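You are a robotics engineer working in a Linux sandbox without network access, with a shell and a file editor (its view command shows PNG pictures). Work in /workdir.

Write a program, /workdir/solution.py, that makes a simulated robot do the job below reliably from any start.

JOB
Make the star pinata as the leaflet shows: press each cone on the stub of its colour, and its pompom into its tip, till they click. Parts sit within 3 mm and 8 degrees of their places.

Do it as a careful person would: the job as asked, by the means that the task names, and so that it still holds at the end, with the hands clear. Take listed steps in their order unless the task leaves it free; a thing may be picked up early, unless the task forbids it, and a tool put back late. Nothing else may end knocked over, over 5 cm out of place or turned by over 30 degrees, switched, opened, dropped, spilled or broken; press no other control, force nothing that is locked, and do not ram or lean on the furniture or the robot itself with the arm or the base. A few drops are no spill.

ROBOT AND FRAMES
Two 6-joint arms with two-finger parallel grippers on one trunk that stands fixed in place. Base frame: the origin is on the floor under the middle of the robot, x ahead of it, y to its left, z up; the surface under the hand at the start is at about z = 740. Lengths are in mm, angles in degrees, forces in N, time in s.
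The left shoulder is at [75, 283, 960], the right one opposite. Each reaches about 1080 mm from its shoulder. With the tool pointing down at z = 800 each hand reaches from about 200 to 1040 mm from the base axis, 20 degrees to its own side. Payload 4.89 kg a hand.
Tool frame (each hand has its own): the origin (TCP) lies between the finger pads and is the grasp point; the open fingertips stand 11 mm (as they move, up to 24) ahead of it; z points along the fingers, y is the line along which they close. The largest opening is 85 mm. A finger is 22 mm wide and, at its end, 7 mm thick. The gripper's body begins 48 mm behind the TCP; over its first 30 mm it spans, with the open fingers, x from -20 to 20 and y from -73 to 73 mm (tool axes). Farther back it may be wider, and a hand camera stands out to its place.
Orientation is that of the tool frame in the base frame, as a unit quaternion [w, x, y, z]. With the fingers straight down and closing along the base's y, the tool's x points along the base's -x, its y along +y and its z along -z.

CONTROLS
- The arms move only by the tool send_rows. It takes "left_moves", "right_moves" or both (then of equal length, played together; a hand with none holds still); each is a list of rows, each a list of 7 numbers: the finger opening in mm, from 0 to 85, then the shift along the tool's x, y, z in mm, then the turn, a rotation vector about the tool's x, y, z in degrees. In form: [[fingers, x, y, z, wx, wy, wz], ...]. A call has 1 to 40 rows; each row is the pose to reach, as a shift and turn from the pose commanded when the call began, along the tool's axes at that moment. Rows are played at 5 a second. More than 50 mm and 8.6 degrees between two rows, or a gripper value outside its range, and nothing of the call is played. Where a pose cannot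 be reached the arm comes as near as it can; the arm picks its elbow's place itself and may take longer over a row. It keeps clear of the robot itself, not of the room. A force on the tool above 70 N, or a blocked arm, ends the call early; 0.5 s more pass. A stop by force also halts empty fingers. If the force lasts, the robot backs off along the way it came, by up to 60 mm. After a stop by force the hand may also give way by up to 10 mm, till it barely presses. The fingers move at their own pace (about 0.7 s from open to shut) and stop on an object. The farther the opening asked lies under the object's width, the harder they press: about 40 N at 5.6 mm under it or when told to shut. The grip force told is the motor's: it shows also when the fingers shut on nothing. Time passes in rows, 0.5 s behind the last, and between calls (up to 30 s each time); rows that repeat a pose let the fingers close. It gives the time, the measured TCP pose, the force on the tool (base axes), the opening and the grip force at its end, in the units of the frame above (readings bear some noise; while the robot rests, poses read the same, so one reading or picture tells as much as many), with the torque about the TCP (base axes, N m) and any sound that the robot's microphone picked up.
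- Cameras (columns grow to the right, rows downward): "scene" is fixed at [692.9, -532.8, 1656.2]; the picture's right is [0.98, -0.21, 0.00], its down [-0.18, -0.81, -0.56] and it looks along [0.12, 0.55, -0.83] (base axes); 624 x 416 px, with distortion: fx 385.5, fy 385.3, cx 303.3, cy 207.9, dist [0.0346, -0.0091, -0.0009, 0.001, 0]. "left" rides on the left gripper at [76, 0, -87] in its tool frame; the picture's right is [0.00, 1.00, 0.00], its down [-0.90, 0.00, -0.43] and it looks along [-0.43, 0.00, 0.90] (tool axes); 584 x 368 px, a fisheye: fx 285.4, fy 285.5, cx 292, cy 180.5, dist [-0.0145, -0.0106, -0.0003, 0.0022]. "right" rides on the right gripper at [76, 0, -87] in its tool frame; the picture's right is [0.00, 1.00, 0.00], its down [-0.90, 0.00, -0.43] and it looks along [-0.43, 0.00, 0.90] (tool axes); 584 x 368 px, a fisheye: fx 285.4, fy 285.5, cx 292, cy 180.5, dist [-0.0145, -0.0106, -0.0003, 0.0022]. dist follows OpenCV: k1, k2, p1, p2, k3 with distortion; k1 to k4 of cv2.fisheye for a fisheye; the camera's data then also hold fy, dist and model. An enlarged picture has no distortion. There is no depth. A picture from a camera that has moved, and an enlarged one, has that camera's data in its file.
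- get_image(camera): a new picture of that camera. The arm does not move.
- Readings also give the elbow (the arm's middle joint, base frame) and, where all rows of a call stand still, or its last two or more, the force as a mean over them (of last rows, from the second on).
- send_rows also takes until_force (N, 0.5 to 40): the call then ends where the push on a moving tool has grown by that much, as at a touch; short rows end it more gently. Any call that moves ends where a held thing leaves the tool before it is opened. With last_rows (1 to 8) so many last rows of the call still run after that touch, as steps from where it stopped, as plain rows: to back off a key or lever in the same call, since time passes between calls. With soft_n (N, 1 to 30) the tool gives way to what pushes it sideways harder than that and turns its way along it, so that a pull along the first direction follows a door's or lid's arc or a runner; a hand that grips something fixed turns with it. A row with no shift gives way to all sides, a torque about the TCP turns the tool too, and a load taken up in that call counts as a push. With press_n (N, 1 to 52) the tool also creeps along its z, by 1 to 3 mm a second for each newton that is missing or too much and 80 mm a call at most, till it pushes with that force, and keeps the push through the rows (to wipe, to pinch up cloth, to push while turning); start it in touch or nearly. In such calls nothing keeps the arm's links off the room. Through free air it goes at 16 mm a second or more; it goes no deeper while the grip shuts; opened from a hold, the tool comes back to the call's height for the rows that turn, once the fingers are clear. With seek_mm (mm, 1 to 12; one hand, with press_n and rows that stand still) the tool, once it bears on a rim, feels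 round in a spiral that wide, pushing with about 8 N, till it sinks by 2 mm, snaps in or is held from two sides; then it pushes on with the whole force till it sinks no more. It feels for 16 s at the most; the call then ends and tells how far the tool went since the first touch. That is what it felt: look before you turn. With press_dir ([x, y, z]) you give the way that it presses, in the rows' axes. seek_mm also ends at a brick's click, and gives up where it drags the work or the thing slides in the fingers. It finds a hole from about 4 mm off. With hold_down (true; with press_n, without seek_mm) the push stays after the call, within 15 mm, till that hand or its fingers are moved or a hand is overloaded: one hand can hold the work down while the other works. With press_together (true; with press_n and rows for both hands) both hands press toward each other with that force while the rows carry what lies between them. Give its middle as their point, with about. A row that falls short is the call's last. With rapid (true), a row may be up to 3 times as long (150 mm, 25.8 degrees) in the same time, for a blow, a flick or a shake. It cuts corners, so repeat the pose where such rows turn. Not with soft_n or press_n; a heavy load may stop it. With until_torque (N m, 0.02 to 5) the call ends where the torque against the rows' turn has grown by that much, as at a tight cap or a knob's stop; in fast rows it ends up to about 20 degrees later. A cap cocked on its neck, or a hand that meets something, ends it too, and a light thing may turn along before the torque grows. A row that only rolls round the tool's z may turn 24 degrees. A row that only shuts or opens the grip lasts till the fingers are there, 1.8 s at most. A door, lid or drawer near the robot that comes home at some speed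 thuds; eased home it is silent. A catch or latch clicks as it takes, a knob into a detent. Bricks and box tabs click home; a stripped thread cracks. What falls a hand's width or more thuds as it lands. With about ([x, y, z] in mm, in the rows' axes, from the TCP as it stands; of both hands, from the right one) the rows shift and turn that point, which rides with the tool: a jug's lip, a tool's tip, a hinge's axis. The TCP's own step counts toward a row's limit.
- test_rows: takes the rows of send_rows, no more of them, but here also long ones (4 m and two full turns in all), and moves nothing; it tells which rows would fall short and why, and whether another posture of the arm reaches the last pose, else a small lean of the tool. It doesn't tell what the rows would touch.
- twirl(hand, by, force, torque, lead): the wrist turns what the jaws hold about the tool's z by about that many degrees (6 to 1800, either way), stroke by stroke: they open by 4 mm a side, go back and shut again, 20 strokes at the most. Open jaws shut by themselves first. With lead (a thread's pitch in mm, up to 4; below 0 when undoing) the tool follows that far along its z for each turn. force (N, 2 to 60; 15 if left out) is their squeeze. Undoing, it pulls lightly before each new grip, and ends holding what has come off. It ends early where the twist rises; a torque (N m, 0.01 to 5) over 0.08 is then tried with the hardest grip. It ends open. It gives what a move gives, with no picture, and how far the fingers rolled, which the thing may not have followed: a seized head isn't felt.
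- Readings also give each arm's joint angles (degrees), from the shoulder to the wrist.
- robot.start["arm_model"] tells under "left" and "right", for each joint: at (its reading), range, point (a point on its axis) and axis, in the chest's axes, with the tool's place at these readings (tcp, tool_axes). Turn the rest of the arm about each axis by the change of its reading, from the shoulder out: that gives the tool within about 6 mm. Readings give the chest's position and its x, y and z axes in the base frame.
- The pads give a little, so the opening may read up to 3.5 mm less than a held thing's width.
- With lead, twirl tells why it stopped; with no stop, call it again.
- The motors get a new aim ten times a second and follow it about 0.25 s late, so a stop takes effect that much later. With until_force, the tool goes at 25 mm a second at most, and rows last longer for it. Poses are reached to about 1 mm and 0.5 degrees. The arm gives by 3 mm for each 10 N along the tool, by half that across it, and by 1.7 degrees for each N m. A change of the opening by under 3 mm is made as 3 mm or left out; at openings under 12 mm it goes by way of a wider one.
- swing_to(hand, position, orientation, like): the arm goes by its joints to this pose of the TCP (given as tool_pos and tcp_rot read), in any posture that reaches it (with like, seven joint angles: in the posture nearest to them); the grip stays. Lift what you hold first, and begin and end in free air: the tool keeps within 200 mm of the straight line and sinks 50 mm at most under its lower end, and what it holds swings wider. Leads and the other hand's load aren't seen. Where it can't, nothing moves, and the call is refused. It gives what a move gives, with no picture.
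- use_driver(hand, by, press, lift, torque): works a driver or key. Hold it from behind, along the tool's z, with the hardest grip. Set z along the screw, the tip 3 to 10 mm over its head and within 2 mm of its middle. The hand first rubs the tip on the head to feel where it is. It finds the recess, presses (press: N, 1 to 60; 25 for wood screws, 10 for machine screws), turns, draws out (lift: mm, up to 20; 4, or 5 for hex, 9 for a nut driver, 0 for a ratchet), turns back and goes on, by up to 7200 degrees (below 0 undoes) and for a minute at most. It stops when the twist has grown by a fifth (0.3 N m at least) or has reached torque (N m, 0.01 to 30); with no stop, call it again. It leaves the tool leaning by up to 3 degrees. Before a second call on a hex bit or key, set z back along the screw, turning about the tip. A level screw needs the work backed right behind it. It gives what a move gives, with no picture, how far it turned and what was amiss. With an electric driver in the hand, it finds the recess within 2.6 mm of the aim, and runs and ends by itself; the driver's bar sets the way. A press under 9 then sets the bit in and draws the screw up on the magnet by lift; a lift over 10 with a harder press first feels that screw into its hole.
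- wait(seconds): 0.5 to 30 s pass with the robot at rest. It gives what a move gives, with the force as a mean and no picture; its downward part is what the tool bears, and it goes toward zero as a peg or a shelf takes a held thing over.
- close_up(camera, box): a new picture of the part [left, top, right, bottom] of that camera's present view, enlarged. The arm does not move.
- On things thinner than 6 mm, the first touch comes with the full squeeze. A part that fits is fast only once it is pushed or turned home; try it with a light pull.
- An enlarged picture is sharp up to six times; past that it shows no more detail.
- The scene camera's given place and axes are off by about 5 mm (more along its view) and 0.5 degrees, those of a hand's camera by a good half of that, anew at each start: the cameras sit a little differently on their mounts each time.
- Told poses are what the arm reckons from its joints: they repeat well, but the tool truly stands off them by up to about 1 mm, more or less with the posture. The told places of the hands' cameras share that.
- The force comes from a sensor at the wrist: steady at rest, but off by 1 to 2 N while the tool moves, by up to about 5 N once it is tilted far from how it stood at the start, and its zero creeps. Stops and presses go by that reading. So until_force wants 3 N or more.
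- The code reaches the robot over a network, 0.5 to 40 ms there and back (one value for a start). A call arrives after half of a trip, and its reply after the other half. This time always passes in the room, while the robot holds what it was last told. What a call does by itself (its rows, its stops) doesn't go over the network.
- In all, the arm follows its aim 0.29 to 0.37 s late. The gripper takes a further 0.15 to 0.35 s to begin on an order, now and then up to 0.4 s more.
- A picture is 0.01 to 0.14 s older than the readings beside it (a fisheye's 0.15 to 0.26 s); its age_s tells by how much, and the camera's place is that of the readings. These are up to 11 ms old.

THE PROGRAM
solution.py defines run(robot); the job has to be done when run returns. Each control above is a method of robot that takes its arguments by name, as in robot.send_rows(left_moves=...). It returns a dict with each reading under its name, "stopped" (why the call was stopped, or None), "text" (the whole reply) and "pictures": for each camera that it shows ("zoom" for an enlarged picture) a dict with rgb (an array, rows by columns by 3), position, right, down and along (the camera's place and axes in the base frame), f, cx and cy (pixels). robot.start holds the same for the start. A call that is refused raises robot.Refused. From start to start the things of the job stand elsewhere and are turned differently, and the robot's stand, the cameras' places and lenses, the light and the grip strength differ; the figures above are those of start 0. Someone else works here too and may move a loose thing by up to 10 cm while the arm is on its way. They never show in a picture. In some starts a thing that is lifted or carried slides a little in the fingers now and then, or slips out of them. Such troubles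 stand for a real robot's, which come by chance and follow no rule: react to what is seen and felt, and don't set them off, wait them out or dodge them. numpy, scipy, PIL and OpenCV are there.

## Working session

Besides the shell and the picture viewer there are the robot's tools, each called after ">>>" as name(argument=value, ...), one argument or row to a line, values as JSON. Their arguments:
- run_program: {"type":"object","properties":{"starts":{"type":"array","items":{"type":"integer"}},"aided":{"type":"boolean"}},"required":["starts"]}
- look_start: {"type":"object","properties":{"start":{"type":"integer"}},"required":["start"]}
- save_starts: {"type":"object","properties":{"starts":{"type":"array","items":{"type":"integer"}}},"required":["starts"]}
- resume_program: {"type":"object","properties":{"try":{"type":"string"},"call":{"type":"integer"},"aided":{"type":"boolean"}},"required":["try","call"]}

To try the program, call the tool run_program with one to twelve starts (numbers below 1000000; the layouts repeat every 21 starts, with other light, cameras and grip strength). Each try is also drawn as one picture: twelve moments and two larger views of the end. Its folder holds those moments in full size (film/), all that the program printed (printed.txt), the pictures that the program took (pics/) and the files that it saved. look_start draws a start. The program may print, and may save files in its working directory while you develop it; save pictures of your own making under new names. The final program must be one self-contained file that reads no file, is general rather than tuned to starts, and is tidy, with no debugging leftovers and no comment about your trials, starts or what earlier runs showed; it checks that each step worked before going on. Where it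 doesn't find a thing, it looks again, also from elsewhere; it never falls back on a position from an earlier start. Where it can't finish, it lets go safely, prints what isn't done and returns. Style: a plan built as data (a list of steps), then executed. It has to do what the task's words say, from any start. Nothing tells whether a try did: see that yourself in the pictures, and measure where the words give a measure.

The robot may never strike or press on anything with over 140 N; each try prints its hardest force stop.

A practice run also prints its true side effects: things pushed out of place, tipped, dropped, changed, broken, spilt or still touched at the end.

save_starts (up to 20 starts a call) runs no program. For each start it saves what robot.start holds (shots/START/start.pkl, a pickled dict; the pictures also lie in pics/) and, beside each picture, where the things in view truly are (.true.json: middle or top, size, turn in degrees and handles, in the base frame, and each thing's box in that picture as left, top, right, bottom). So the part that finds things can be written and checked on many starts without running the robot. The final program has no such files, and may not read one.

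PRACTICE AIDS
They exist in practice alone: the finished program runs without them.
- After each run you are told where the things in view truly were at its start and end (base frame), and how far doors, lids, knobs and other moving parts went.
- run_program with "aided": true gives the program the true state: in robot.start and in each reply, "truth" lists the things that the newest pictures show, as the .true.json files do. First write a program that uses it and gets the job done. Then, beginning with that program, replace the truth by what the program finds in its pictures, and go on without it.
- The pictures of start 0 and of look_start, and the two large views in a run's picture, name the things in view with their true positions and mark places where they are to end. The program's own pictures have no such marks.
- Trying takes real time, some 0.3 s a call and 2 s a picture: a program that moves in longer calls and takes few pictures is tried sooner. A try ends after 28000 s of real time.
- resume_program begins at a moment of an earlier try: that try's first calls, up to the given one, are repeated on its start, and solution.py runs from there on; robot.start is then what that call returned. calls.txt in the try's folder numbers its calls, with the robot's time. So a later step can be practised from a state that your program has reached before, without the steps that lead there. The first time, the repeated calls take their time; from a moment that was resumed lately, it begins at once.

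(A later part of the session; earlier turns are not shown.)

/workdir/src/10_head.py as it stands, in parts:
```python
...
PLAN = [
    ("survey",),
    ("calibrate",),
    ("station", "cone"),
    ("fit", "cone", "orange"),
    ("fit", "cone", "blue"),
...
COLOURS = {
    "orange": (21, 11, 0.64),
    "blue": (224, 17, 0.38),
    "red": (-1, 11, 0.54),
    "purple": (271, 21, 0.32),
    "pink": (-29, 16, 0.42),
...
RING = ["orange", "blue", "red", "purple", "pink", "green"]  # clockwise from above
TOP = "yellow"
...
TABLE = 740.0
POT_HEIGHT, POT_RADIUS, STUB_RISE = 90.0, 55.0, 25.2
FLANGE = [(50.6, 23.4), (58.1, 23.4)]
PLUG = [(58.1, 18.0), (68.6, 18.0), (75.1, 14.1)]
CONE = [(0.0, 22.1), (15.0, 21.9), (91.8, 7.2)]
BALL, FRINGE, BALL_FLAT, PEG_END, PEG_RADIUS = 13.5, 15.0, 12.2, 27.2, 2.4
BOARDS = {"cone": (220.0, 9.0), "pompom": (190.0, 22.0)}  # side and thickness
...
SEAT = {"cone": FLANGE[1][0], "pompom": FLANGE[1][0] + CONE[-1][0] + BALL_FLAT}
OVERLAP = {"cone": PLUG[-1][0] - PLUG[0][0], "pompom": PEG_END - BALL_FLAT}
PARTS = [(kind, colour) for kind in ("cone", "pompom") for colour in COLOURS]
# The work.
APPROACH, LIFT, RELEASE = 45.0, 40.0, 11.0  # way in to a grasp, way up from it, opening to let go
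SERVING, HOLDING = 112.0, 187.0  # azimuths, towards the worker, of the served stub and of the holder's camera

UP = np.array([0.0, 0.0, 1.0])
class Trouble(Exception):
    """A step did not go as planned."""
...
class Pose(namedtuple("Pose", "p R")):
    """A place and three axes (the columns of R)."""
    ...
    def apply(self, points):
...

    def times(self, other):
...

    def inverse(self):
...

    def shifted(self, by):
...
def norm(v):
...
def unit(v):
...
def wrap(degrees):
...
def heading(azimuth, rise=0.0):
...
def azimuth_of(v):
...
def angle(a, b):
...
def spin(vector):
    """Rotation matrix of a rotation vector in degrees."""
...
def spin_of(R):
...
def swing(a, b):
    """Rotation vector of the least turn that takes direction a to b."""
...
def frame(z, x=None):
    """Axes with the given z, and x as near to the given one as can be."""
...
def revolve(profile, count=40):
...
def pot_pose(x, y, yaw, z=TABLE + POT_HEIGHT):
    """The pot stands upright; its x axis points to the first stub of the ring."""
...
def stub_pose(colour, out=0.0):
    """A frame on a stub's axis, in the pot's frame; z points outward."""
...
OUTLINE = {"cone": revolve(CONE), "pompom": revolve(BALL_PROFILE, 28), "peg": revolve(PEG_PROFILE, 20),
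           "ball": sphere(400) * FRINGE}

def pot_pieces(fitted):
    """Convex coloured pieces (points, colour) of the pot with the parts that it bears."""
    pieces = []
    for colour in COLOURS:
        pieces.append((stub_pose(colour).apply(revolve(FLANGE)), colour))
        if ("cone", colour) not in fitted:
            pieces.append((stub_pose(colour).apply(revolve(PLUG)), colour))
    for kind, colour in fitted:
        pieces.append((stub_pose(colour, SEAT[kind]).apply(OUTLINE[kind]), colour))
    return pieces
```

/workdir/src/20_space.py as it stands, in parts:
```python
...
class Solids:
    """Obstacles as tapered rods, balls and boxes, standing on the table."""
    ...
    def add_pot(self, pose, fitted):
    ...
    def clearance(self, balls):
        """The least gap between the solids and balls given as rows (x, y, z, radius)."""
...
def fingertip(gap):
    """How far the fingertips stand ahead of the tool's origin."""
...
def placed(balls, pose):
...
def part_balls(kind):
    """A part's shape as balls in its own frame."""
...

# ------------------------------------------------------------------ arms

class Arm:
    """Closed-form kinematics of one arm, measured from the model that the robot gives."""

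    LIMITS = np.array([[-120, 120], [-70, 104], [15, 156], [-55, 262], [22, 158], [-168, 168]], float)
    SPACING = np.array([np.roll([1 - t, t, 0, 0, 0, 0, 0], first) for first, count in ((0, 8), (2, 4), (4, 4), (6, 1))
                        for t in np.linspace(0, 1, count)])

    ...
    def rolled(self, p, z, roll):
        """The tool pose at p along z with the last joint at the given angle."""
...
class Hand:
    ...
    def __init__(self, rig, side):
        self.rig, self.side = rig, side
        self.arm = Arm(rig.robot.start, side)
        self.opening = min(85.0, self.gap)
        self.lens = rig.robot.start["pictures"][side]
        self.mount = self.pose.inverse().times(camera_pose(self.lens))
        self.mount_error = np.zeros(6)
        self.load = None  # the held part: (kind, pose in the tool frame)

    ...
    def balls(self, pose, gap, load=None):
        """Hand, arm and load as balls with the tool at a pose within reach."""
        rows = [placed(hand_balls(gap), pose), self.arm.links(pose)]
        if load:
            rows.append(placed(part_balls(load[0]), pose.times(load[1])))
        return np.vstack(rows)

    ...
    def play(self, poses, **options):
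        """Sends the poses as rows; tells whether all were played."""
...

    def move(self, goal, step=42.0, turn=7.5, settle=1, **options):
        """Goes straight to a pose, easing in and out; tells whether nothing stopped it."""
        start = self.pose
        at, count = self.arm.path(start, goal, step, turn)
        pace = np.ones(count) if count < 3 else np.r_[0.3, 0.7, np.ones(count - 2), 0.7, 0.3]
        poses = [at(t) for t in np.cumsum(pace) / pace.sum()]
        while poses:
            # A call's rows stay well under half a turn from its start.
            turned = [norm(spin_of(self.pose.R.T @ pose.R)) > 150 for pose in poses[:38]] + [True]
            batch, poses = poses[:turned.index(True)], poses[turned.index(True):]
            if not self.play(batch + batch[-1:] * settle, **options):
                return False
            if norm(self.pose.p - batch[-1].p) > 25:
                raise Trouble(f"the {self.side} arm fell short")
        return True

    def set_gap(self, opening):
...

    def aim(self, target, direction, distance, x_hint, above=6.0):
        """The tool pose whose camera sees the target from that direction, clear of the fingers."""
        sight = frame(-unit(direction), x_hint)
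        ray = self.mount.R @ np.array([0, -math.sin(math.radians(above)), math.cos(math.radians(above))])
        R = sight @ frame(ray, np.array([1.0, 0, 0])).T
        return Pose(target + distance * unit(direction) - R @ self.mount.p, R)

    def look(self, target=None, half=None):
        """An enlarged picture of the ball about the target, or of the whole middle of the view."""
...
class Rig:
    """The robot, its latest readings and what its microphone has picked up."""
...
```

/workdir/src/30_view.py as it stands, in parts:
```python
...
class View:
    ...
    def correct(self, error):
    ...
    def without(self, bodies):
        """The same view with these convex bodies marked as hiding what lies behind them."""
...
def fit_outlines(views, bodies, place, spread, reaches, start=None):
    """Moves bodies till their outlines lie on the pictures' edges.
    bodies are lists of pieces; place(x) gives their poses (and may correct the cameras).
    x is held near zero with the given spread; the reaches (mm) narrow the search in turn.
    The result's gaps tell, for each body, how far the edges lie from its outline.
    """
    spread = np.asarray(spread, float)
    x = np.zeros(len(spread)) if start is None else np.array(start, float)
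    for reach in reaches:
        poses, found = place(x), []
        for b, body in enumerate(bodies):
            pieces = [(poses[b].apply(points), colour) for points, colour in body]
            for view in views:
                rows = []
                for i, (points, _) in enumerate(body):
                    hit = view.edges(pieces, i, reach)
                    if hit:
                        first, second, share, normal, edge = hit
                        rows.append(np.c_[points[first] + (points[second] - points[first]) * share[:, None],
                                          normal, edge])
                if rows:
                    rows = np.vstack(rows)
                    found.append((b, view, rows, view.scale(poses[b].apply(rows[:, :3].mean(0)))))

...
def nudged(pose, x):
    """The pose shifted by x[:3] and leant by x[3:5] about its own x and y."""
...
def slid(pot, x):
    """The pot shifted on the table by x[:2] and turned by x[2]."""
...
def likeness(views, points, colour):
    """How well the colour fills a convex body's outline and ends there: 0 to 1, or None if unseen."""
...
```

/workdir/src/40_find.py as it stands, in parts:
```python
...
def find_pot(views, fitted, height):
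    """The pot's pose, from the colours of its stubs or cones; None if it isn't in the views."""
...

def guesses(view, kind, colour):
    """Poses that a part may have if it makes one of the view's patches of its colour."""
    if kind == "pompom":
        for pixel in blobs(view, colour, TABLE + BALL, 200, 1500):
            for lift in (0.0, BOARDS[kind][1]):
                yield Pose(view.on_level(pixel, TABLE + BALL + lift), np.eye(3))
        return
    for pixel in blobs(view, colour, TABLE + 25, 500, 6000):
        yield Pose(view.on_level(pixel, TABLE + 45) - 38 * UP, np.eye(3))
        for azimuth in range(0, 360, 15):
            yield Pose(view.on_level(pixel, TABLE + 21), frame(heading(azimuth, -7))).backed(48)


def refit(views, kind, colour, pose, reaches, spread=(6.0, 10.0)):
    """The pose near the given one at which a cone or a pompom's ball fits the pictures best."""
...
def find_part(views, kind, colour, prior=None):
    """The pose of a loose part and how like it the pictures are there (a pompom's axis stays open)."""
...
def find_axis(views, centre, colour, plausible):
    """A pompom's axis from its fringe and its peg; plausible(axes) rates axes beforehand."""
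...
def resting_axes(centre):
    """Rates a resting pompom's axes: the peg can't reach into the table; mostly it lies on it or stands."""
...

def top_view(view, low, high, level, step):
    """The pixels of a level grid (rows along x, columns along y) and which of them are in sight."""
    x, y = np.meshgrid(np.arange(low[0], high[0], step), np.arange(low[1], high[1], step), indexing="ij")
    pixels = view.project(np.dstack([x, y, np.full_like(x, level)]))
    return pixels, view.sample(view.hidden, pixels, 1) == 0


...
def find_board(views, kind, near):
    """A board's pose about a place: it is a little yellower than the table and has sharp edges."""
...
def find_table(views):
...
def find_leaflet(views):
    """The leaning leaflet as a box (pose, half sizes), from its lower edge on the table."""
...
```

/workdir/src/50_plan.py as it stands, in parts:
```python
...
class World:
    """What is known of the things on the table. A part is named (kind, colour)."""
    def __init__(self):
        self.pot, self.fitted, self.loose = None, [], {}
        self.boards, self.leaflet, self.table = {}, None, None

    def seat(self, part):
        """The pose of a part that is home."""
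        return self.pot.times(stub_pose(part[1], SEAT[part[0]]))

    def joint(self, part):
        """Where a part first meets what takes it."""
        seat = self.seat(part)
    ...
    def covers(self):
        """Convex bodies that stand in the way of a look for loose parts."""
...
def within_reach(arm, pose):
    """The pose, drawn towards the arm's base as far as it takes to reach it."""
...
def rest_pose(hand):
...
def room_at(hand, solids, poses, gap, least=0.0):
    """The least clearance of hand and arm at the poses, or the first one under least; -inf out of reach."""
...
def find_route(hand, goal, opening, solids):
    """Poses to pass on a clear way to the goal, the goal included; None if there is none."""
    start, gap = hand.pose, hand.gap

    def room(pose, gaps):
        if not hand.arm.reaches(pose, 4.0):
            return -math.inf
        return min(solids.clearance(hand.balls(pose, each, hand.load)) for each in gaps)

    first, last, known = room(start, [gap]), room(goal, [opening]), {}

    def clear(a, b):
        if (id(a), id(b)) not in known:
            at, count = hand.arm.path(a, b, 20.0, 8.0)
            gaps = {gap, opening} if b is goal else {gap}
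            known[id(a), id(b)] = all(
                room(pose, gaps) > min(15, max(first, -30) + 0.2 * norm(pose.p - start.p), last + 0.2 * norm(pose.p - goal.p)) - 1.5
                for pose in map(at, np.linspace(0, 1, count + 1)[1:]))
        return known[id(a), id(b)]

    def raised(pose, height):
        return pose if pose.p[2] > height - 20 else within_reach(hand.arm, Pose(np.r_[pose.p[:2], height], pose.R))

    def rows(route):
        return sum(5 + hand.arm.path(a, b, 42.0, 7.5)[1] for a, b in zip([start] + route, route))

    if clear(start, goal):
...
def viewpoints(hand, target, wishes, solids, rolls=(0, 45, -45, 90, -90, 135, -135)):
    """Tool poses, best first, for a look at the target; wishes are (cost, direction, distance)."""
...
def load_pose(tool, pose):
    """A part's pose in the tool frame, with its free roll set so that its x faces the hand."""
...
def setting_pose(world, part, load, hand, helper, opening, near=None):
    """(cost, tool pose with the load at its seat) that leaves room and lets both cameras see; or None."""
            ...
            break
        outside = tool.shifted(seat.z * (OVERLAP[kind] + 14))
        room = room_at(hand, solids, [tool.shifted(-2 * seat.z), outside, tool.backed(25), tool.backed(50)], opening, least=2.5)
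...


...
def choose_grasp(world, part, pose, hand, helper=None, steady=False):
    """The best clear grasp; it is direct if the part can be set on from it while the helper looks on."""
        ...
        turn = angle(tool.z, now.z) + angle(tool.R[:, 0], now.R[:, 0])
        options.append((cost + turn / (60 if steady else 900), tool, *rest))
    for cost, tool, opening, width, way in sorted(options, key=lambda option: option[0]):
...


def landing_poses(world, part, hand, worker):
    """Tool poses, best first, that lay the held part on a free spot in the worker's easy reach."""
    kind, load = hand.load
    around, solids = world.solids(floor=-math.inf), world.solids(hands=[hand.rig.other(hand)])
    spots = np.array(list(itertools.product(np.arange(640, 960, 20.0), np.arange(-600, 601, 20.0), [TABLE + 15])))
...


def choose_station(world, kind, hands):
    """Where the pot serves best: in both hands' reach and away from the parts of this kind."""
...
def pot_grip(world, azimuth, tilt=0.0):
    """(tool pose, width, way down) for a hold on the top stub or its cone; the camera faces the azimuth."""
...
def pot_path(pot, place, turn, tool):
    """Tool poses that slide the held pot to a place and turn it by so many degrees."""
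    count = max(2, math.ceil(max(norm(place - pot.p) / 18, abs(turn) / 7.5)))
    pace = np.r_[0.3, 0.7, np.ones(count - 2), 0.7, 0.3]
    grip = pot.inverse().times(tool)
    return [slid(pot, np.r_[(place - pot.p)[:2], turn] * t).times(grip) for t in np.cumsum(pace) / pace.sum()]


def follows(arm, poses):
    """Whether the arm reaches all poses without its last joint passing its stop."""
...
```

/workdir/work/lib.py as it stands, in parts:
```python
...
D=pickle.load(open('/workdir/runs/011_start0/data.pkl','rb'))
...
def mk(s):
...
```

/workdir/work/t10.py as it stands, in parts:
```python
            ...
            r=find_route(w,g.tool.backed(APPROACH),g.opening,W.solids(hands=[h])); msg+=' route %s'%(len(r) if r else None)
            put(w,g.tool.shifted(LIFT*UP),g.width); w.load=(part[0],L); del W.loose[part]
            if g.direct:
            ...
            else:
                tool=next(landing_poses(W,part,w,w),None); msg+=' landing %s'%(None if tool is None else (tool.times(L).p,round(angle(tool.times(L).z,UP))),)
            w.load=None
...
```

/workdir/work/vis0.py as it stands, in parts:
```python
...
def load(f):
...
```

View /workdir/work/t.png

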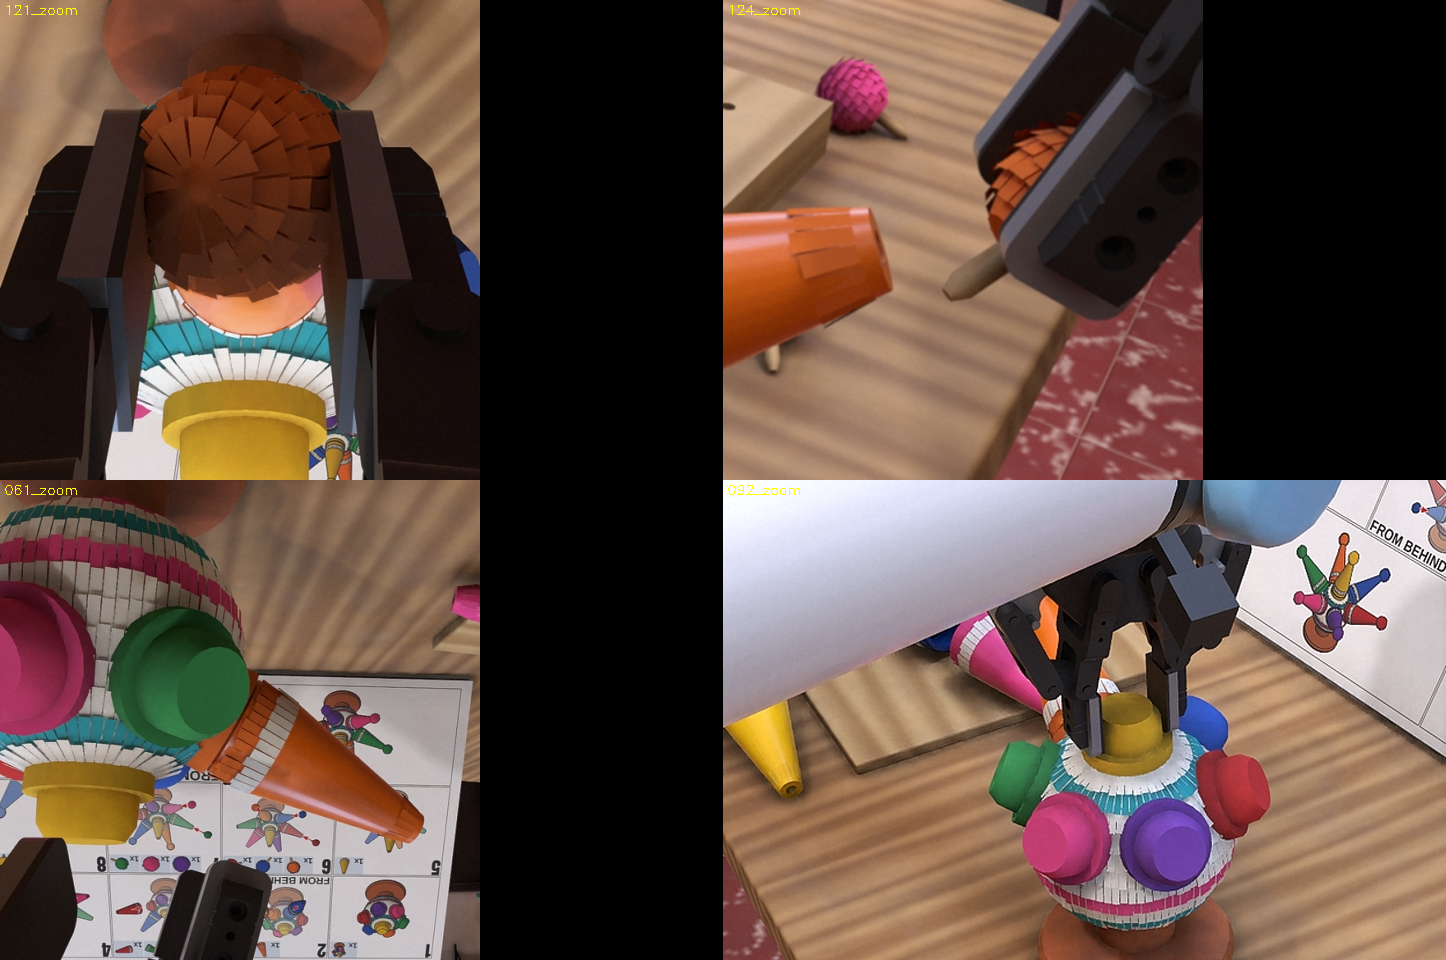

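```bash
cd /workdir; python - <<'E'
import re
def sub(path, old, new):
    s=open(path).read(); assert s.count(old)==1,(path,old,s.count(old)); open(path,'w').write(s.replace(old,new))

# ---- head
sub('src/10_head.py','''APPROACH, LIFT, RELEASE = 45.0, 40.0, 11.0  # way in to a grasp, way up from it, opening to let go
''','''ATTEMPTS = 5  # at each step
SURVEYS = [[(730, 130), (730, 400)], [(810, 250), (620, 280)], [(650, 0), (660, 580)]]  # places to look down from
CALIBRATION = [(0, 58, 360, 0), (-40, 50, 250, -50), (0, 42, 230, 0), (40, 55, 280, 60)]  # azimuth, rise, distance, roll
PUSHES = (22.0, 30.0, 40.0)  # forces that are tried in turn till a part clicks
APPROACH, LIFT, RELEASE = 45.0, 40.0, 11.0  # way in to a grasp, way up from it, opening to let go
STANDOFF, VIEWING = 14.0, 80.0  # a part's first stop before its joint, opening for a free view
''')
sub('src/10_head.py','''def pot_pieces(fitted):''','''def part_pieces(part):
    """Convex pieces (points, colour) of a part; a peg has no colour of its own."""
    kind, colour = part
    return [(OUTLINE[kind], colour)] + [(OUTLINE["peg"], None)] * (kind == "pompom")


def pot_pieces(fitted):''')

# ---- space
sub('src/20_space.py','''    def move(self, goal, step=42.0, turn=7.5, settle=1, **options):
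        """Goes straight to a pose, easing in and out; tells whether nothing stopped it."""
        start = self.pose
        at, count = self.arm.path(start, goal, step, turn)
        pace = np.ones(count) if count < 3 else np.r_[0.3, 0.7, np.ones(count - 2), 0.7, 0.3]
        poses = [at(t) for t in np.cumsum(pace) / pace.sum()]
        while poses:
''','''    def move(self, *goals, step=42.0, turn=7.5, settle=1, **options):
        """Goes straight from pose to pose, easing in and out; tells whether nothing stopped it."""
        poses = []
        for start, goal in zip((self.pose,) + goals, goals):
            at, count = self.arm.path(start, goal, step, turn)
            poses += map(at, eased(count) if step > 8 else np.arange(1, count + 1) / count)
        while poses:
''')
sub('src/20_space.py','''# ------------------------------------------------------------------ arms
''','''# ------------------------------------------------------------------ arms

def eased(count):
    """Shares of a way, at most 1 / count apart, that begin and end slowly."""
    pace = np.ones(count) if count < 3 else np.r_[0.3, 0.7, np.ones(count - 2), 0.7, 0.3]
    return np.cumsum(pace) / pace.sum()

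''')
sub('src/20_space.py','''    def aim(self, target''','''    def push(self, direction):
        """Presses along a direction, harder each time, till something clicks; tells whether it did."""
        clicks = self.rig.clicks
        for force in PUSHES:
            way = [float(v) for v in direction @ self.pose.R]
            self.play([self.pose] * 6, press_n=force, press_dir=way)
            if self.rig.clicks > clicks:
                return True
        return False

    def aim(self, target''')

# ---- view
sub('src/30_view.py','''        for b, body in enumerate(bodies):
            pieces = [(poses[b].apply(points), colour) for points, colour in body]
            for view in views:
                rows = []
                for i, (points, _) in enumerate(body):
''','''        pieces = [(pose.apply(points), colour) for pose, body in zip(poses, bodies) for points, colour in body]
        for b, body in enumerate(bodies):
            for view in views:
                rows = []
                for i, (points, _) in enumerate(body, sum(map(len, bodies[:b]))):
''')

# ---- find
sub('src/40_find.py','''def guesses(view, kind, colour):''','''def pot_likeness(view, pot, fitted):
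    """How well a view shows the pot's nearer stubs or cones at this pose: 0 to 1."""
    scores = []
    for colour in COLOURS:
        stub = pot.times(stub_pose(colour))
        if stub.z @ unit(view.camera.p - pot.p) > 0.1:
            profile = FLANGE + ([(SEAT["cone"] + s, r) for s, r in CONE] if ("cone", colour) in fitted else PLUG)
            scores.append(likeness([view], stub.apply(revolve(profile, 20)), colour))
    scores = sorted(score for score in scores if score is not None)
    return float(np.mean(scores[len(scores) // 2:])) if scores else 0.0


def fit_cameras(views, pot):
    """The pot's pose and each hand camera's mounting error, from views of the bare pot."""
    def errors(x):
        return {"left": x[4:10], "right": x[10:16]}

    def place(x):
        for view in views:
            view.correct(errors(x)[view.side])
        return [slid(pot, x).shifted(x[3] * UP)]

    x = fit_outlines(views, [pot_pieces([])], place, [10, 10, 10, 1] + [4, 4, 4, 0.4, 0.4, 0.4] * 2, (8, 4, 2, 1, 1)).x
    return place(x)[0], errors(x)


def guesses(view, kind, colour):''')
sub('src/40_find.py','''def top_view(view''','''def after_slip(views, part, pose, tool):
    """A held part's rough pose: it may have slid or turned between the fingers."""
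    kind, colour = part
    if kind == "pompom":
        centre = refit(views, kind, colour, pose, (8, 4, 2)).p
        axis = find_axis(views, centre, colour, lambda axes: 0.5 * (axes @ pose.z - 1) - 2.0 * (axes @ pose.z < 0.3))
        return Pose(centre, spin(swing(pose.z, axis)) @ pose.R)
    pads, options = tool.p + 12 * tool.z, []
    for turn, x, z in itertools.product(range(-32, 33, 8), (-7, 0, 7), (-7, 0, 7)):
        R = spin(tool.R[:, 1] * turn)
        slipped = Pose(pads + R @ (pose.p - pads) + tool.R @ [x, 0, z], R @ pose.R)
        score = likeness(views, slipped.apply(OUTLINE[kind][::2]), colour) or 0.0
        options.append((score - abs(turn) / 600 - math.hypot(x, z) / 300, slipped))
    return max(options, key=lambda option: option[0])[1]


def fit_joint(views, part, pose, pot, fitted):
    """The poses of a part and of the pot that is to take it, from one picture by each hand."""
    eye = views[1].camera

    def place(x):
        views[1].camera = eye.shifted(x[11:])  # the two arms don't quite agree on where things are
        return [nudged(pose, x), Pose(pot.p + x[5:8], spin(x[8:11]) @ pot.R)]

    spread = [4, 4, 4, 6, 6] + [4, 4, 1, 1, 1, 3] + [0.7] * 3
    reaches = (7, 4, 2, 1.2) if part[0] == "cone" else (4, 2, 1.5, 1)
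    return place(fit_outlines(views, [part_pieces(part), pot_pieces(fitted)], place, spread, reaches).x)


def top_view(view''')

# ---- plan
sub('src/50_plan.py','''    first, last, known = room(start, [gap]), room(goal, [opening]), {}

    def clear(a, b):
        if (id(a), id(b)) not in known:
            at, count = hand.arm.path(a, b, 20.0, 8.0)
            gaps = {gap, opening} if b is goal else {gap}
            known[id(a), id(b)] = all(
                room(pose, gaps) > min(15, max(first, -30) + 0.2 * norm(pose.p - start.p), last + 0.2 * norm(pose.p - goal.p)) - 1.5
                for pose in map(at, np.linspace(0, 1, count + 1)[1:]))
        return known[id(a), id(b)]
''','''    # Near its ends a way may be as tight as they are.
    ends = [(pose.p, max(min(tight - 1.5, 0.6 * tight), -30)) for pose, tight in ((start, room(start, gaps)), (goal, room(goal, [opening])))]
    known = {}

    def clear(a, b):
        if (id(a), id(b)) not in known:
            at, count = hand.arm.path(a, b, 20.0, 8.0)
            known[id(a), id(b)] = all(room(pose, gaps) > min(15, *(tight + 0.12 * norm(pose.p - p) for p, tight in ends))
                                      for pose in map(at, np.linspace(0, 1, count + 1)[1:]))
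        return known[id(a), id(b)]
''')
sub('src/50_plan.py','''    start, gap = hand.pose, hand.gap

    def room(pose, gaps):''','''    start, gaps = hand.pose, {round(hand.gap), round(opening)}

    def room(pose, gaps):''')
sub('src/50_plan.py','''        self.pot, self.fitted, self.loose = None, [], {}
        self.boards, self.leaflet, self.table = {}, None, None
''','''        self.pot, self.fitted, self.loose = None, [], {}
        self.boards, self.leaflet, self.table = {}, None, None
        self.height = TABLE + POT_HEIGHT  # of the pot's middle
        self.failed = []  # tool poses of grasps that were blocked or came up empty

    def upright(self, pot):
        """The pot's pose as it stands on the table."""
        return pot_pose(pot.p[0], pot.p[1], azimuth_of(pot.R[:, 0]), self.height)
''')
sub('src/50_plan.py','''        outside = tool.shifted(seat.z * (OVERLAP[kind] + 14))''','''        outside = tool.shifted(seat.z * (OVERLAP[kind] + STANDOFF))''')
sub('src/50_plan.py','''        options.append((cost + turn / (60 if steady else 900), tool, *rest))''','''        cost += sum(1.5 for other in world.failed if norm(other.p - tool.p) < 12 and abs(other.R[:, 1] @ tool.R[:, 1]) > 0.9)
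        options.append((cost + turn / (60 if steady else 900), tool, *rest))''')
sub('src/50_plan.py','''    pace = np.r_[0.3, 0.7, np.ones(count - 2), 0.7, 0.3]
    grip = pot.inverse().times(tool)
    return [slid(pot, np.r_[(place - pot.p)[:2], turn] * t).times(grip) for t in np.cumsum(pace) / pace.sum()]
''','''    grip = pot.inverse().times(tool)
    return [slid(pot, np.r_[(place - pot.p)[:2], turn] * t).times(grip) for t in eased(count)]
''')
open('src/50_plan.py','a').write('''

def pressing_pose(world, part, hand, helper):
    """The tool pose at which the shut fingers touch the outer end of a part that is home; or None."""
    seat, solids = world.seat(part), world.solids(skip=[part], hands=[helper])
    p = seat.p + seat.z * ((CONE[-1][0] if part[0] == "cone" else BALL) + fingertip(0))
    poses = [hand.arm.rolled(p, -seat.z, roll) for roll in range(-150, 151, 15)]
    poses.sort(key=lambda pose: abs(hand.arm.roll(pose) - hand.arm.roll(hand.pose)))
    return next((pose for pose in poses if room_at(hand, solids, [pose.backed(by) for by in (-15, 10, 40)], 0) > 12), None)


def watching_wishes(part, side):
    """From where the helper best sees a part being set on by the hand of this side."""
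    azimuth, rise = (225, 25) if part[1] == TOP else (SERVING + 90, 38)
    return [(abs(aside) / 60 + higher / 40 + (distance - 260) / 200, heading(side * (azimuth + aside), rise + higher), distance)
            for aside in (0, 15, -15, 30) for higher in (0, 12) for distance in (260, 310)]


def finding_wishes(kind, pose, arm):
    """From where a loose part is best seen: from well above, and a cone from its side."""
    home, nearest = azimuth_of(arm.base - pose.p), 250 if kind == "cone" else 200
    return [(abs(aside) / 150 + abs(rise - 58) / 60 + farther / 150 + (kind == "cone") * abs(heading(home + aside, rise) @ pose.z),
             heading(home + aside, rise), nearest + farther)
            for aside in range(-90, 91, 30) for rise in (58, 75) for farther in (0, 70, 150)]
''')
E
cat > src/60_work.py <<'E'


# ------------------------------------------------------------------ the work

def name_of(part):
    return f"the {part[1]} {part[0]}"


def middle_of(part, pose):
    return pose.p + pose.z * CONE[-1][0] / 2 * (part[0] == "cone")


def misfit(pose, seat, along=0.0):
    """How far a point on a part's axis lies beside its seat's axis, how far out the part is, and its lean."""
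    return (norm(seat.inverse().apply(pose.p + along * pose.z)[:2]), float((pose.p - seat.p) @ seat.z), angle(pose.z, seat.z))


class Maker:
    """Carries out the plan's steps. A step raises Trouble unless it is seen or felt to have worked."""

    def __init__(self, robot):
        self.rig, self.world = Rig(robot), World()
        self.hands = list(self.rig.hands.values())
        self.overview = []  # the pictures of the last survey
        self.holder, self.spot = None, None  # the hand that holds the pot, the pot's place for the work
        self.clicked = set()

    # -------------------------------------------------------------- moving about

    def solids_for(self, hand):
        return self.world.solids(hands=[self.rig.other(hand)])

    def go(self, hand, goal, opening=None, settle=1):
        """Takes a clear way to the goal; tells whether there was one."""
        route = find_route(hand, goal, hand.gap if opening is None else opening, self.solids_for(hand))
        if route:
            hand.opening = hand.opening if opening is None else opening
            if not hand.move(*route, settle=settle):
                raise Trouble(f"the {hand.side} hand was stopped on its way")
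        return bool(route)

    def travel(self, hand, goal, opening=None, settle=1):
        """Goes to the goal, if need be after the other hand has made way."""
        if self.go(hand, goal, opening, settle):
            return
        other = self.rig.other(hand)
        if other is self.holder or other.load or not self.go(other, rest_pose(other)) or not self.go(hand, goal, opening, settle):
            raise Trouble(f"the {hand.side} hand finds no clear way")

    def park(self, hand):
        """Takes the hand out of the way, unless it is."""
        self.let_go(hand)
        if hand.pose.p[1] * hand.arm.side < 330 or hand.pose.p[2] < 1050:
            self.travel(hand, rest_pose(hand), settle=0)

    def view_from(self, hand, target, wishes, **options):
        """Goes to the best place from which the camera sees the target; tells whether there was one."""
        places = viewpoints(hand, target, wishes, self.solids_for(hand), **options)
        return any(self.go(hand, pose, VIEWING, settle=2) for pose in itertools.islice(places, 6))

    # -------------------------------------------------------------- looking

    def survey(self):
        """Finds everything on the table, from further places too as long as something is missing."""
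        self.overview = []
        for places in SURVEYS:
            for hand in self.hands:
                self.park(self.rig.other(hand))
                for x, y in places:
                    pose = Pose(np.array([x, y * hand.arm.side, 1150.0]), frame(heading(0, -86), heading(180)))
                    if self.go(hand, within_reach(hand.arm, pose), 85.0, settle=2):
                        self.overview.append(hand.look())
            if self.notice() and len(self.world.loose) + len(self.world.fitted) == len(PARTS):
                return
        if not self.notice():
            raise Trouble("the pot is not in sight")

    def notice(self):
        """Reads the survey's pictures; tells whether they show the pot."""
        world = self.world
        pot = find_pot(self.overview, world.fitted, world.height)
        if pot is None:
            return False
        world.pot = pot
        world.leaflet = world.leaflet or find_leaflet(self.overview)
        world.table = find_table(self.overview) if world.table is None else world.table
        views = [view.without(world.covers()) for view in self.overview]
        found = {part: find_part(views, *part) for part in PARTS if part not in world.fitted}
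        world.loose = {part: pose for part, (score, pose) in found.items() if score > 0.4}
        for kind in BOARDS:
            places = [pose.p for part, pose in world.loose.items() if part[0] == kind]
            near = world.boards[kind].p if kind in world.boards else np.median(places, axis=0) if places else None
            board = None if near is None else find_board(views, kind, near)
            if board:
                world.boards[kind] = board
        return world.table is not None

    def calibrate(self):
        """Learns how the hand cameras sit on their mounts, from views of the pot."""
        world, views = self.world, []
        for hand in self.hands:
            self.park(self.rig.other(hand))
            side, home = hand.arm.side, azimuth_of(hand.arm.base - world.pot.p)
            for aside, rise, distance, roll in CALIBRATION:
                wishes = [(farther / 50 + higher / 10, heading(home + side * aside, rise + higher), distance + farther)
                          for farther in (0, 50) for higher in (0, 12)]
                if self.view_from(hand, world.pot.p, wishes, rolls=(side * roll,)):
                    views.append(hand.look(world.pot.p + 12 * UP, 88))
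        pot, errors = fit_cameras(views, world.pot)
        agreeing = [view.side for view in views if pot_likeness(view, pot, []) > 0.7]
        if len(agreeing) < len(views) or any(agreeing.count(hand.side) < 3 for hand in self.hands):
            raise Trouble("the views of the pot do not agree")
        for hand in self.hands:
            hand.mount_error = errors[hand.side]
        for view in self.overview:
            view.correct(errors[view.side])
        world.height = pot.p[2]
        self.notice()
        world.pot = pot

    def locate_pot(self, hand):
        """Finds the pot anew from where the hand is."""
        world = self.world
        view = hand.look(world.pot.p + 15 * UP, 135 if world.fitted else 95)
        pot = world.upright(world.pot)
        pot = slid(pot, fit_outlines([view], [pot_pieces(world.fitted)], lambda x: [slid(pot, x)], [5, 5, 5], (7, 3, 1.5)).x)
        if pot_likeness(view, pot, world.fitted) < 0.6:
            view = hand.look()
            pot = find_pot([view], world.fitted, world.height)
            if pot is None or pot_likeness(view, pot, world.fitted) < 0.6:
                raise Trouble("the pot is not where it was")
        world.pot = pot

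    def locate(self, part, views):
        """Finds a loose part and its neighbours in close views; gives the views that agree on it."""
        world = self.world
        kind, colour = part
        shape = OUTLINE["cone" if kind == "cone" else "ball"]
        score, pose = find_part(views, *part, prior=world.loose[part])
        if len(views) > 1 and (score < 0.5 or any((likeness([view], pose.apply(shape), colour) or 1) < 0.45 for view in views)):
            return self.locate(part, views[-1:])
        if score < 0.5:
            return []
        world.loose[part] = pose
        for other, before in list(world.loose.items()):
            if other != part and norm(before.p - pose.p) < 260:
                score, now = find_part(views, *other, prior=before)
                if score > 0.6 and norm(now.p - before.p) < 140:
                    world.loose[other] = now
            now = world.loose[other]
            if other[0] == "pompom" and norm(now.p - pose.p) < 60:
                world.loose[other] = resting_pompom(views, other[1], now.p)
        return views

    def measure(self, part, pose, hand):
        """Where a part at its joint lies, and where its seat is, by both cameras; the first is None if it isn't there."""
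        world, (kind, colour) = self.world, part
        target = (world.joint(part) + middle_of(part, pose)) / 2
        views = [each.look(target, 80 if kind == "cone" else 45) for each in (hand, self.rig.other(hand))]
        if hand.load:
            pose = after_slip(views, part, pose, hand.pose)
        others = [each for each in world.fitted if each != part]
        pose, world.pot = fit_joint(views, part, pose, world.upright(world.pot), others)
        if (likeness(views, pose.apply(OUTLINE[kind]), colour) or 0) < 0.4:
            return None
        return pose

    # -------------------------------------------------------------- the pot

    def hold(self, hand, azimuth):
        """Takes the pot by its top, with the camera towards the azimuth."""
        world = self.world
        tool, width, way = pot_grip(world, azimuth)
        if hand is self.holder:
            if angle(hand.pose.R[:, 0], tool.R[:, 0]) < 5:
                return
            self.holder = None
            hand.set_gap(width + 18)
            if not hand.move(tool, turn=20.0):
                raise Trouble("the hand was stopped at the pot")
        else:
            for _ in range(3):
                self.travel(hand, tool.shifted(way * UP), width + 18, settle=2)
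                self.locate_pot(hand)
                tool = pot_grip(world, azimuth)[0]
                if norm((tool.p - hand.pose.p)[:2]) < 8:
                    break
            above = hand.pose
            if not hand.move(tool.shifted((way - 8) * UP), tool, step=5.0, until_force=7):
                hand.move(above)
                raise Trouble("the hand met something at the pot")
        hand.set_gap(0)
        self.holder = hand
        if not -5 < hand.gap - width < 3:
            raise Trouble("the fingers did not shut on the pot")

    def let_go(self, hand):
        if hand is self.holder:
            _, width, way = pot_grip(self.world, 0)
            hand.set_gap(width + 18)
            self.holder = None
            hand.move(hand.pose.shifted(way * UP), step=25.0, settle=0)

    def shift_pot(self, hand, place, turn, azimuths):
        """Slides the pot to a place and turns it; the hand takes it with its camera towards one of the azimuths."""
        world, other = self.world, self.rig.other(hand)
        yaw = azimuth_of(world.pot.R[:, 0]) + turn
        self.let_go(other)
        swept = Solids()
        for share in np.linspace(0, 1, 13):
            swept.add_pot(slid(world.pot, np.r_[(place - world.pot.p)[:2], turn] * share), world.fitted)
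        swept.balls += [np.r_[p, 125.0] for p in np.linspace(world.pot.p, place, 3) + 200 * UP]
        if swept.clearance(other.balls(other.pose, other.gap)) < 15:
            self.park(other)
        for azimuth in azimuths:
            tool = pot_grip(world, azimuth)[0]
            if follows(hand.arm, [tool] + pot_path(world.pot, place, turn, tool)):
                break
        else:
            raise Trouble("the pot is out of reach")
        self.hold(hand, azimuth)
        turn += wrap(yaw - turn - azimuth_of(world.pot.R[:, 0]))
        grip, path = hand.pose.inverse().times(world.pot), pot_path(world.pot, place, turn, hand.pose)
        middle = len(path) // 2 if abs(turn) > 140 else 0  # a call's rows stay under half a turn
        done = hand.play(path[:middle]) and hand.play(path[middle:] + path[-1:] * 2)
        world.pot = world.upright(hand.pose.times(grip))
        if not done:
            raise Trouble("the pot would not move")
        self.locate_pot(hand)
        if norm((world.pot.p - place)[:2]) > 12 or abs(wrap(azimuth_of(world.pot.R[:, 0]) - yaw)) > 8:
            raise Trouble("the pot did not follow the hand")

    def station(self, kind):
        """Slides the pot to where both hands can work at it, clear of the parts of this kind."""
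        world = self.world
        self.spot = choose_station(world, kind, self.hands)
        if self.spot is None:
            raise Trouble("there is no free place for the pot")
        if norm((self.spot - world.pot.p)[:2]) > 15:
            sides = [pose.p[1] - world.pot.p[1] for part, pose in world.loose.items() if part[0] == kind]
            hands = self.hands[::-1] if sum(sides) > 0 else self.hands
            hand = next((hand for hand in hands if hand.arm.reaches(pot_grip(world, 180)[0].shifted(80 * UP))), hands[0])
            across = azimuth_of(self.spot - world.pot.p) + 90  # the fingers close along the slide
            azimuths = sorted((across, across + 180), key=lambda azimuth: abs(wrap(azimuth - 180))) + [180]
            self.shift_pot(hand, self.spot, 0.0, azimuths)

    def present(self, part, hand):
        """The other hand turns the part's joint towards this hand, and gets ready to watch it."""
        world, helper, side = self.world, self.rig.other(hand), hand.arm.side
        self.let_go(hand)
        if norm((self.spot - world.pot.p)[:2]) > 25:
            self.station(part[0])
        if part[1] != TOP:
            turn = wrap(side * SERVING + 60 * RING.index(part[1]) - azimuth_of(world.pot.R[:, 0]))
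            azimuths = [side * HOLDING - turn + aside for aside in (0, 30, -30, 60, -60, 90, -90, 120, -120)]
            if helper is self.holder and part[0] == "cone":
                azimuths.insert(0, azimuth_of(helper.pose.R[:, 0]))
            if abs(turn) > 6:
                self.shift_pot(helper, world.pot.p, turn, azimuths)
            if part[0] == "pompom":
                return self.hold(helper, side * HOLDING)
        self.let_go(helper)
        if not self.view_from(helper, world.joint(part), watching_wishes(part, side), rolls=(0, 45, -45)):
            self.park(hand)
            if not self.view_from(helper, world.joint(part), watching_wishes(part, side)):
                raise Trouble("there is no place to watch from")

    # -------------------------------------------------------------- the parts

    def look_for(self, part, hand, views):
        """Adds a picture from where the hand is to the views of a loose part, and finds it in them."""
        world = self.world
        close = hand.look(middle_of(part, world.loose[part]), 85 if part[0] == "cone" else 50)
        views = self.locate(part, views[-2:] + [close.without(world.covers())])
        if not views and not self.locate(part, [hand.look().without(world.covers())]):
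            raise Trouble(f"{name_of(part)} is not where it was")
        return views

    def approach(self, part, hand, helper):
        """Brings the hand before a loose part, looking till it is sure of it; gives the grasp, or None."""
        world, views, grasp = self.world, [], None
        for _ in range(6):
            pose = world.loose[part]
            if grasp and views:
                self.travel(hand, grasp.tool.backed(APPROACH), grasp.opening, settle=2)
            else:
                wishes = [wish for wish in finding_wishes(part[0], pose, hand.arm)
                          if all(angle(wish[1], view.camera.p - pose.p) > 25 for view in views)]
                if not self.view_from(hand, middle_of(part, pose), wishes):
                    return None
            before, views = grasp, self.look_for(part, hand, views)
            grasp = choose_grasp(world, part, world.loose[part], hand, helper, steady=bool(before)) if views else None
            if len(views) > 1:
                if grasp is None:
                    return None
                ready = grasp.tool.backed(APPROACH)
                if norm(ready.p - hand.pose.p) < 30 and norm(spin_of(ready.R.T @ hand.pose.R)) < 25:
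                    self.travel(hand, ready, grasp.opening, settle=0)
                    return grasp
        raise Trouble(f"the views of {name_of(part)} do not agree")

    def take(self, part, hand, grasp):
        """Goes in, shuts the fingers on the part and lifts it."""
        world, ready = self.world, hand.pose
        hand.move(grasp.tool, step=5.0, until_force=5)
        if norm(hand.pose.p - grasp.tool.p) < 2.5:
            hand.set_gap(0)
            if -5.5 < hand.gap - grasp.width < 3:
                hand.load = (part, load_pose(hand.pose, world.loose.pop(part)))
                hand.move(hand.pose.shifted(LIFT * UP), step=14.0, settle=0)
                return self.check_load(hand)
            hand.set_gap(max(grasp.opening, hand.gap + 6))
        world.failed.append(grasp.tool)
        hand.move(ready, step=15.0)
        raise Trouble(f"the fingers did not get round {name_of(part)}")

    def check_load(self, hand):
        if hand.gap < 12:
            part, hand.load = hand.load[0], None
            raise Trouble(f"{name_of(part)} slipped out of the fingers")

    def release(self, hand):
        """Lets go of the load and backs off; gives the pose at which it was left."""
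        pose, hand.load = hand.pose.times(hand.load[1]), None
        hand.set_gap(hand.gap + RELEASE + 1)
        hand.move(hand.pose.backed(APPROACH), step=14.0, settle=0)
        return pose

    def put_down(self, hand, worker):
        """Lays the held part on a free spot where the worker can take it well."""
        world, part = self.world, hand.load[0]
        for tool in itertools.islice(landing_poses(world, hand, worker), 6):
            if self.go(hand, tool.shifted(25 * UP)):
                self.check_load(hand)
                hand.move(tool.shifted(-5 * UP), step=3.0, settle=0, until_force=4)
                world.loose[part] = self.release(hand)
                return
        raise Trouble(f"there is no place to put {name_of(part)} down")

    def fetch(self, part, hand):
        """Takes the part so that it can be set on; one that lies badly is first laid elsewhere."""
        world, helper = self.world, self.rig.other(hand)
        for _ in range(4):
            grasp = self.approach(part, hand, helper)
            if grasp:
                self.take(part, hand, grasp)
                if grasp.direct:
                    return
                self.put_down(hand, hand)
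            else:
                self.free(part, hand)
                self.present(part, hand)
        raise Trouble(f"{name_of(part)} can't be taken well")

    def free(self, part, worker):
        """Gets a part that the worker can't take into the open, or else one of its neighbours out of the way."""
        world, helper = self.world, self.rig.other(worker)
        self.park(helper)

        def apart(other):
            return norm(middle_of(other, world.loose[other]) - middle_of(part, world.loose[part]))

        near = [other for other in sorted(world.loose, key=apart) if apart(other) < 130]
        for other, hand in itertools.product(near[:4], (worker, helper)):
            if choose_grasp(world, other, world.loose[other], hand):
                self.park(self.rig.other(hand))
                grasp = self.approach(other, hand, None)
                if grasp:
                    self.take(other, hand, grasp)
                    return self.put_down(hand, worker)
        self.spot = self.spot + np.inf
        raise Trouble(f"{name_of(part)} is out of the fingers' reach")

    def line_up(self, part, hand):
        """Brings the held part before its joint, correcting by both cameras; gives the tool's pose for its seat."""
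        world, helper, kind = self.world, self.rig.other(hand), part[0]
        lead, near, tolerance = (0.0, STANDOFF, 3.0) if kind == "cone" else (-PEG_END, 5.0, 1.0)
        setting, aligned = None, False
        for standoff in [STANDOFF] + [near] * 6:
            setting = setting_pose(world, part, hand.load[1], hand, helper, hand.gap + RELEASE + 1, setting and hand.pose)
            if setting is None:
                raise Trouble(f"{name_of(part)} lies badly in the fingers")
            goal = setting[1].shifted(world.seat(part).z * (OVERLAP[kind] + standoff))
            if aligned:
                hand.move(goal, step=4.0, turn=3.0)
                return setting[1]
            self.travel(hand, goal, settle=2)
            self.check_load(hand)
            pose = self.measure(part, hand.pose.times(hand.load[1]), hand)
            if pose is None:
                raise Trouble(f"{name_of(part)} is not seen in the fingers")
            hand.load = (part, load_pose(hand.pose, pose))
            beside, out, lean = misfit(pose, world.seat(part), lead)
            aligned = beside < tolerance and lean < 4 and abs(out - OVERLAP[kind] - near) < 4
        raise Trouble(f"{name_of(part)} does not line up")

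    def set_on(self, part, hand):
        """Slides the held part on, presses it home if the pot is backed up, and lets go of it."""
        world, clicks = self.world, self.rig.clicks
        for _ in range(3):
            tool = self.line_up(part, hand)
            before, axis = hand.pose, world.seat(part).z
            hand.move(tool.shifted(3 * axis), step=2.0, settle=0, until_force=4)
            pose = hand.pose.times(hand.load[1])
            backed = self.holder or part[1] == TOP
            if not backed:
                pose = self.measure(part, pose, hand)
            if pose and misfit(pose, world.seat(part))[1] < 8:
                if backed and self.rig.clicks == clicks:
                    hand.push(-axis)
                if self.rig.clicks > clicks:
                    self.clicked.add(part)
                world.fitted.append(part)
                self.release(hand)
                return
            hand.move(before, step=6.0)
        raise Trouble(f"{name_of(part)} does not go on")

    def press(self, part, hand):
        """Presses a part home with the shut fingers, while the other hand holds the pot against it."""
        world, helper = self.world, self.rig.other(hand)
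        for holding in (False, True):
            if holding and part[1] != TOP:
                self.hold(helper, hand.arm.side * HOLDING)
            tool = pressing_pose(world, part, hand, helper)
            if tool is None:
                raise Trouble(f"there is no room to press {name_of(part)}")
            self.travel(hand, tool.backed(9 if holding else 40), 0.0, settle=0)
        hand.move(tool.backed(-3), step=3.0, settle=0, until_force=4)
        if hand.push(tool.z):
            self.clicked.add(part)
        hand.move(tool.backed(45), step=20.0, settle=2)

    def check(self, part, hand):
        """Makes sure that the part has clicked and sits at its place."""
        world = self.world
        pose = self.measure(part, world.seat(part), hand)
        if pose is None:
            world.fitted.remove(part)
            self.clicked.discard(part)
            raise Trouble(f"{name_of(part)} has come off")
        beside, out, lean = misfit(pose, world.seat(part))
        if part not in self.clicked or math.hypot(beside, out) > 3 or part[0] == "cone" and lean > 8:
            raise Trouble(f"{name_of(part)} is not home")

    def fit(self, kind, colour):
        """Puts one part on and presses it till it clicks."""
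        world, part = self.world, (kind, colour)
        if part in world.fitted:
            hand = self.hands[kind == "pompom"]
        elif part in world.loose:
            hand = self.hands[bool(world.loose[part].p[1] < world.pot.p[1])]
        else:
            raise Trouble(f"{name_of(part)} is not in sight")
        self.present(part, hand)
        if part not in world.fitted:
            self.fetch(part, hand)
            self.set_on(part, hand)
        if part not in self.clicked:
            self.press(part, hand)
        self.check(part, hand)

    def inspect(self):
        """Looks once more at the finished star."""
        world, missing = self.world, set(PARTS)
        for hand in self.hands:
            self.park(self.rig.other(hand))
            home = azimuth_of(hand.arm.base - world.pot.p)
            wishes = [(abs(rise - 62) / 20 + distance / 200, heading(home, rise), distance) for rise in (62, 50) for distance in (400, 340)]
            if self.view_from(hand, world.pot.p + 40 * UP, wishes, rolls=(0,)):
                self.locate_pot(hand)
                view = hand.look(world.pot.p + 40 * UP, 200)
                missing -= {part for part in PARTS if (likeness([view], world.seat(part).apply(OUTLINE[part[0]]), part[1]) or 0) > 0.3}
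        if missing:
            raise Trouble(" and ".join(map(name_of, sorted(missing))) + " can't be seen on the star")

    # -------------------------------------------------------------- after trouble

    def clear_hands(self):
        """Leaves both hands empty and out of the way."""
        for hand in self.hands:
            if hand.load and hand.gap < 12:
                hand.load = None
            if hand.load:
                self.put_down(hand, hand)
        for hand in sorted(self.hands, key=lambda hand: hand is self.holder):
            self.park(hand)

    def recover(self):
        self.clear_hands()
        self.survey()


def carry_out(maker, step):
    """Tries a step, after trouble again with a fresh look; tells whether it worked."""
    name, *arguments = step
    for attempt in range(ATTEMPTS):
        try:
            if attempt:
                maker.recover()
            getattr(maker, name)(*arguments)
            return True
        except Trouble as trouble:
            print(f"{' '.join(step)}: {trouble}")
    return False


def run(robot):
    maker = Maker(robot)
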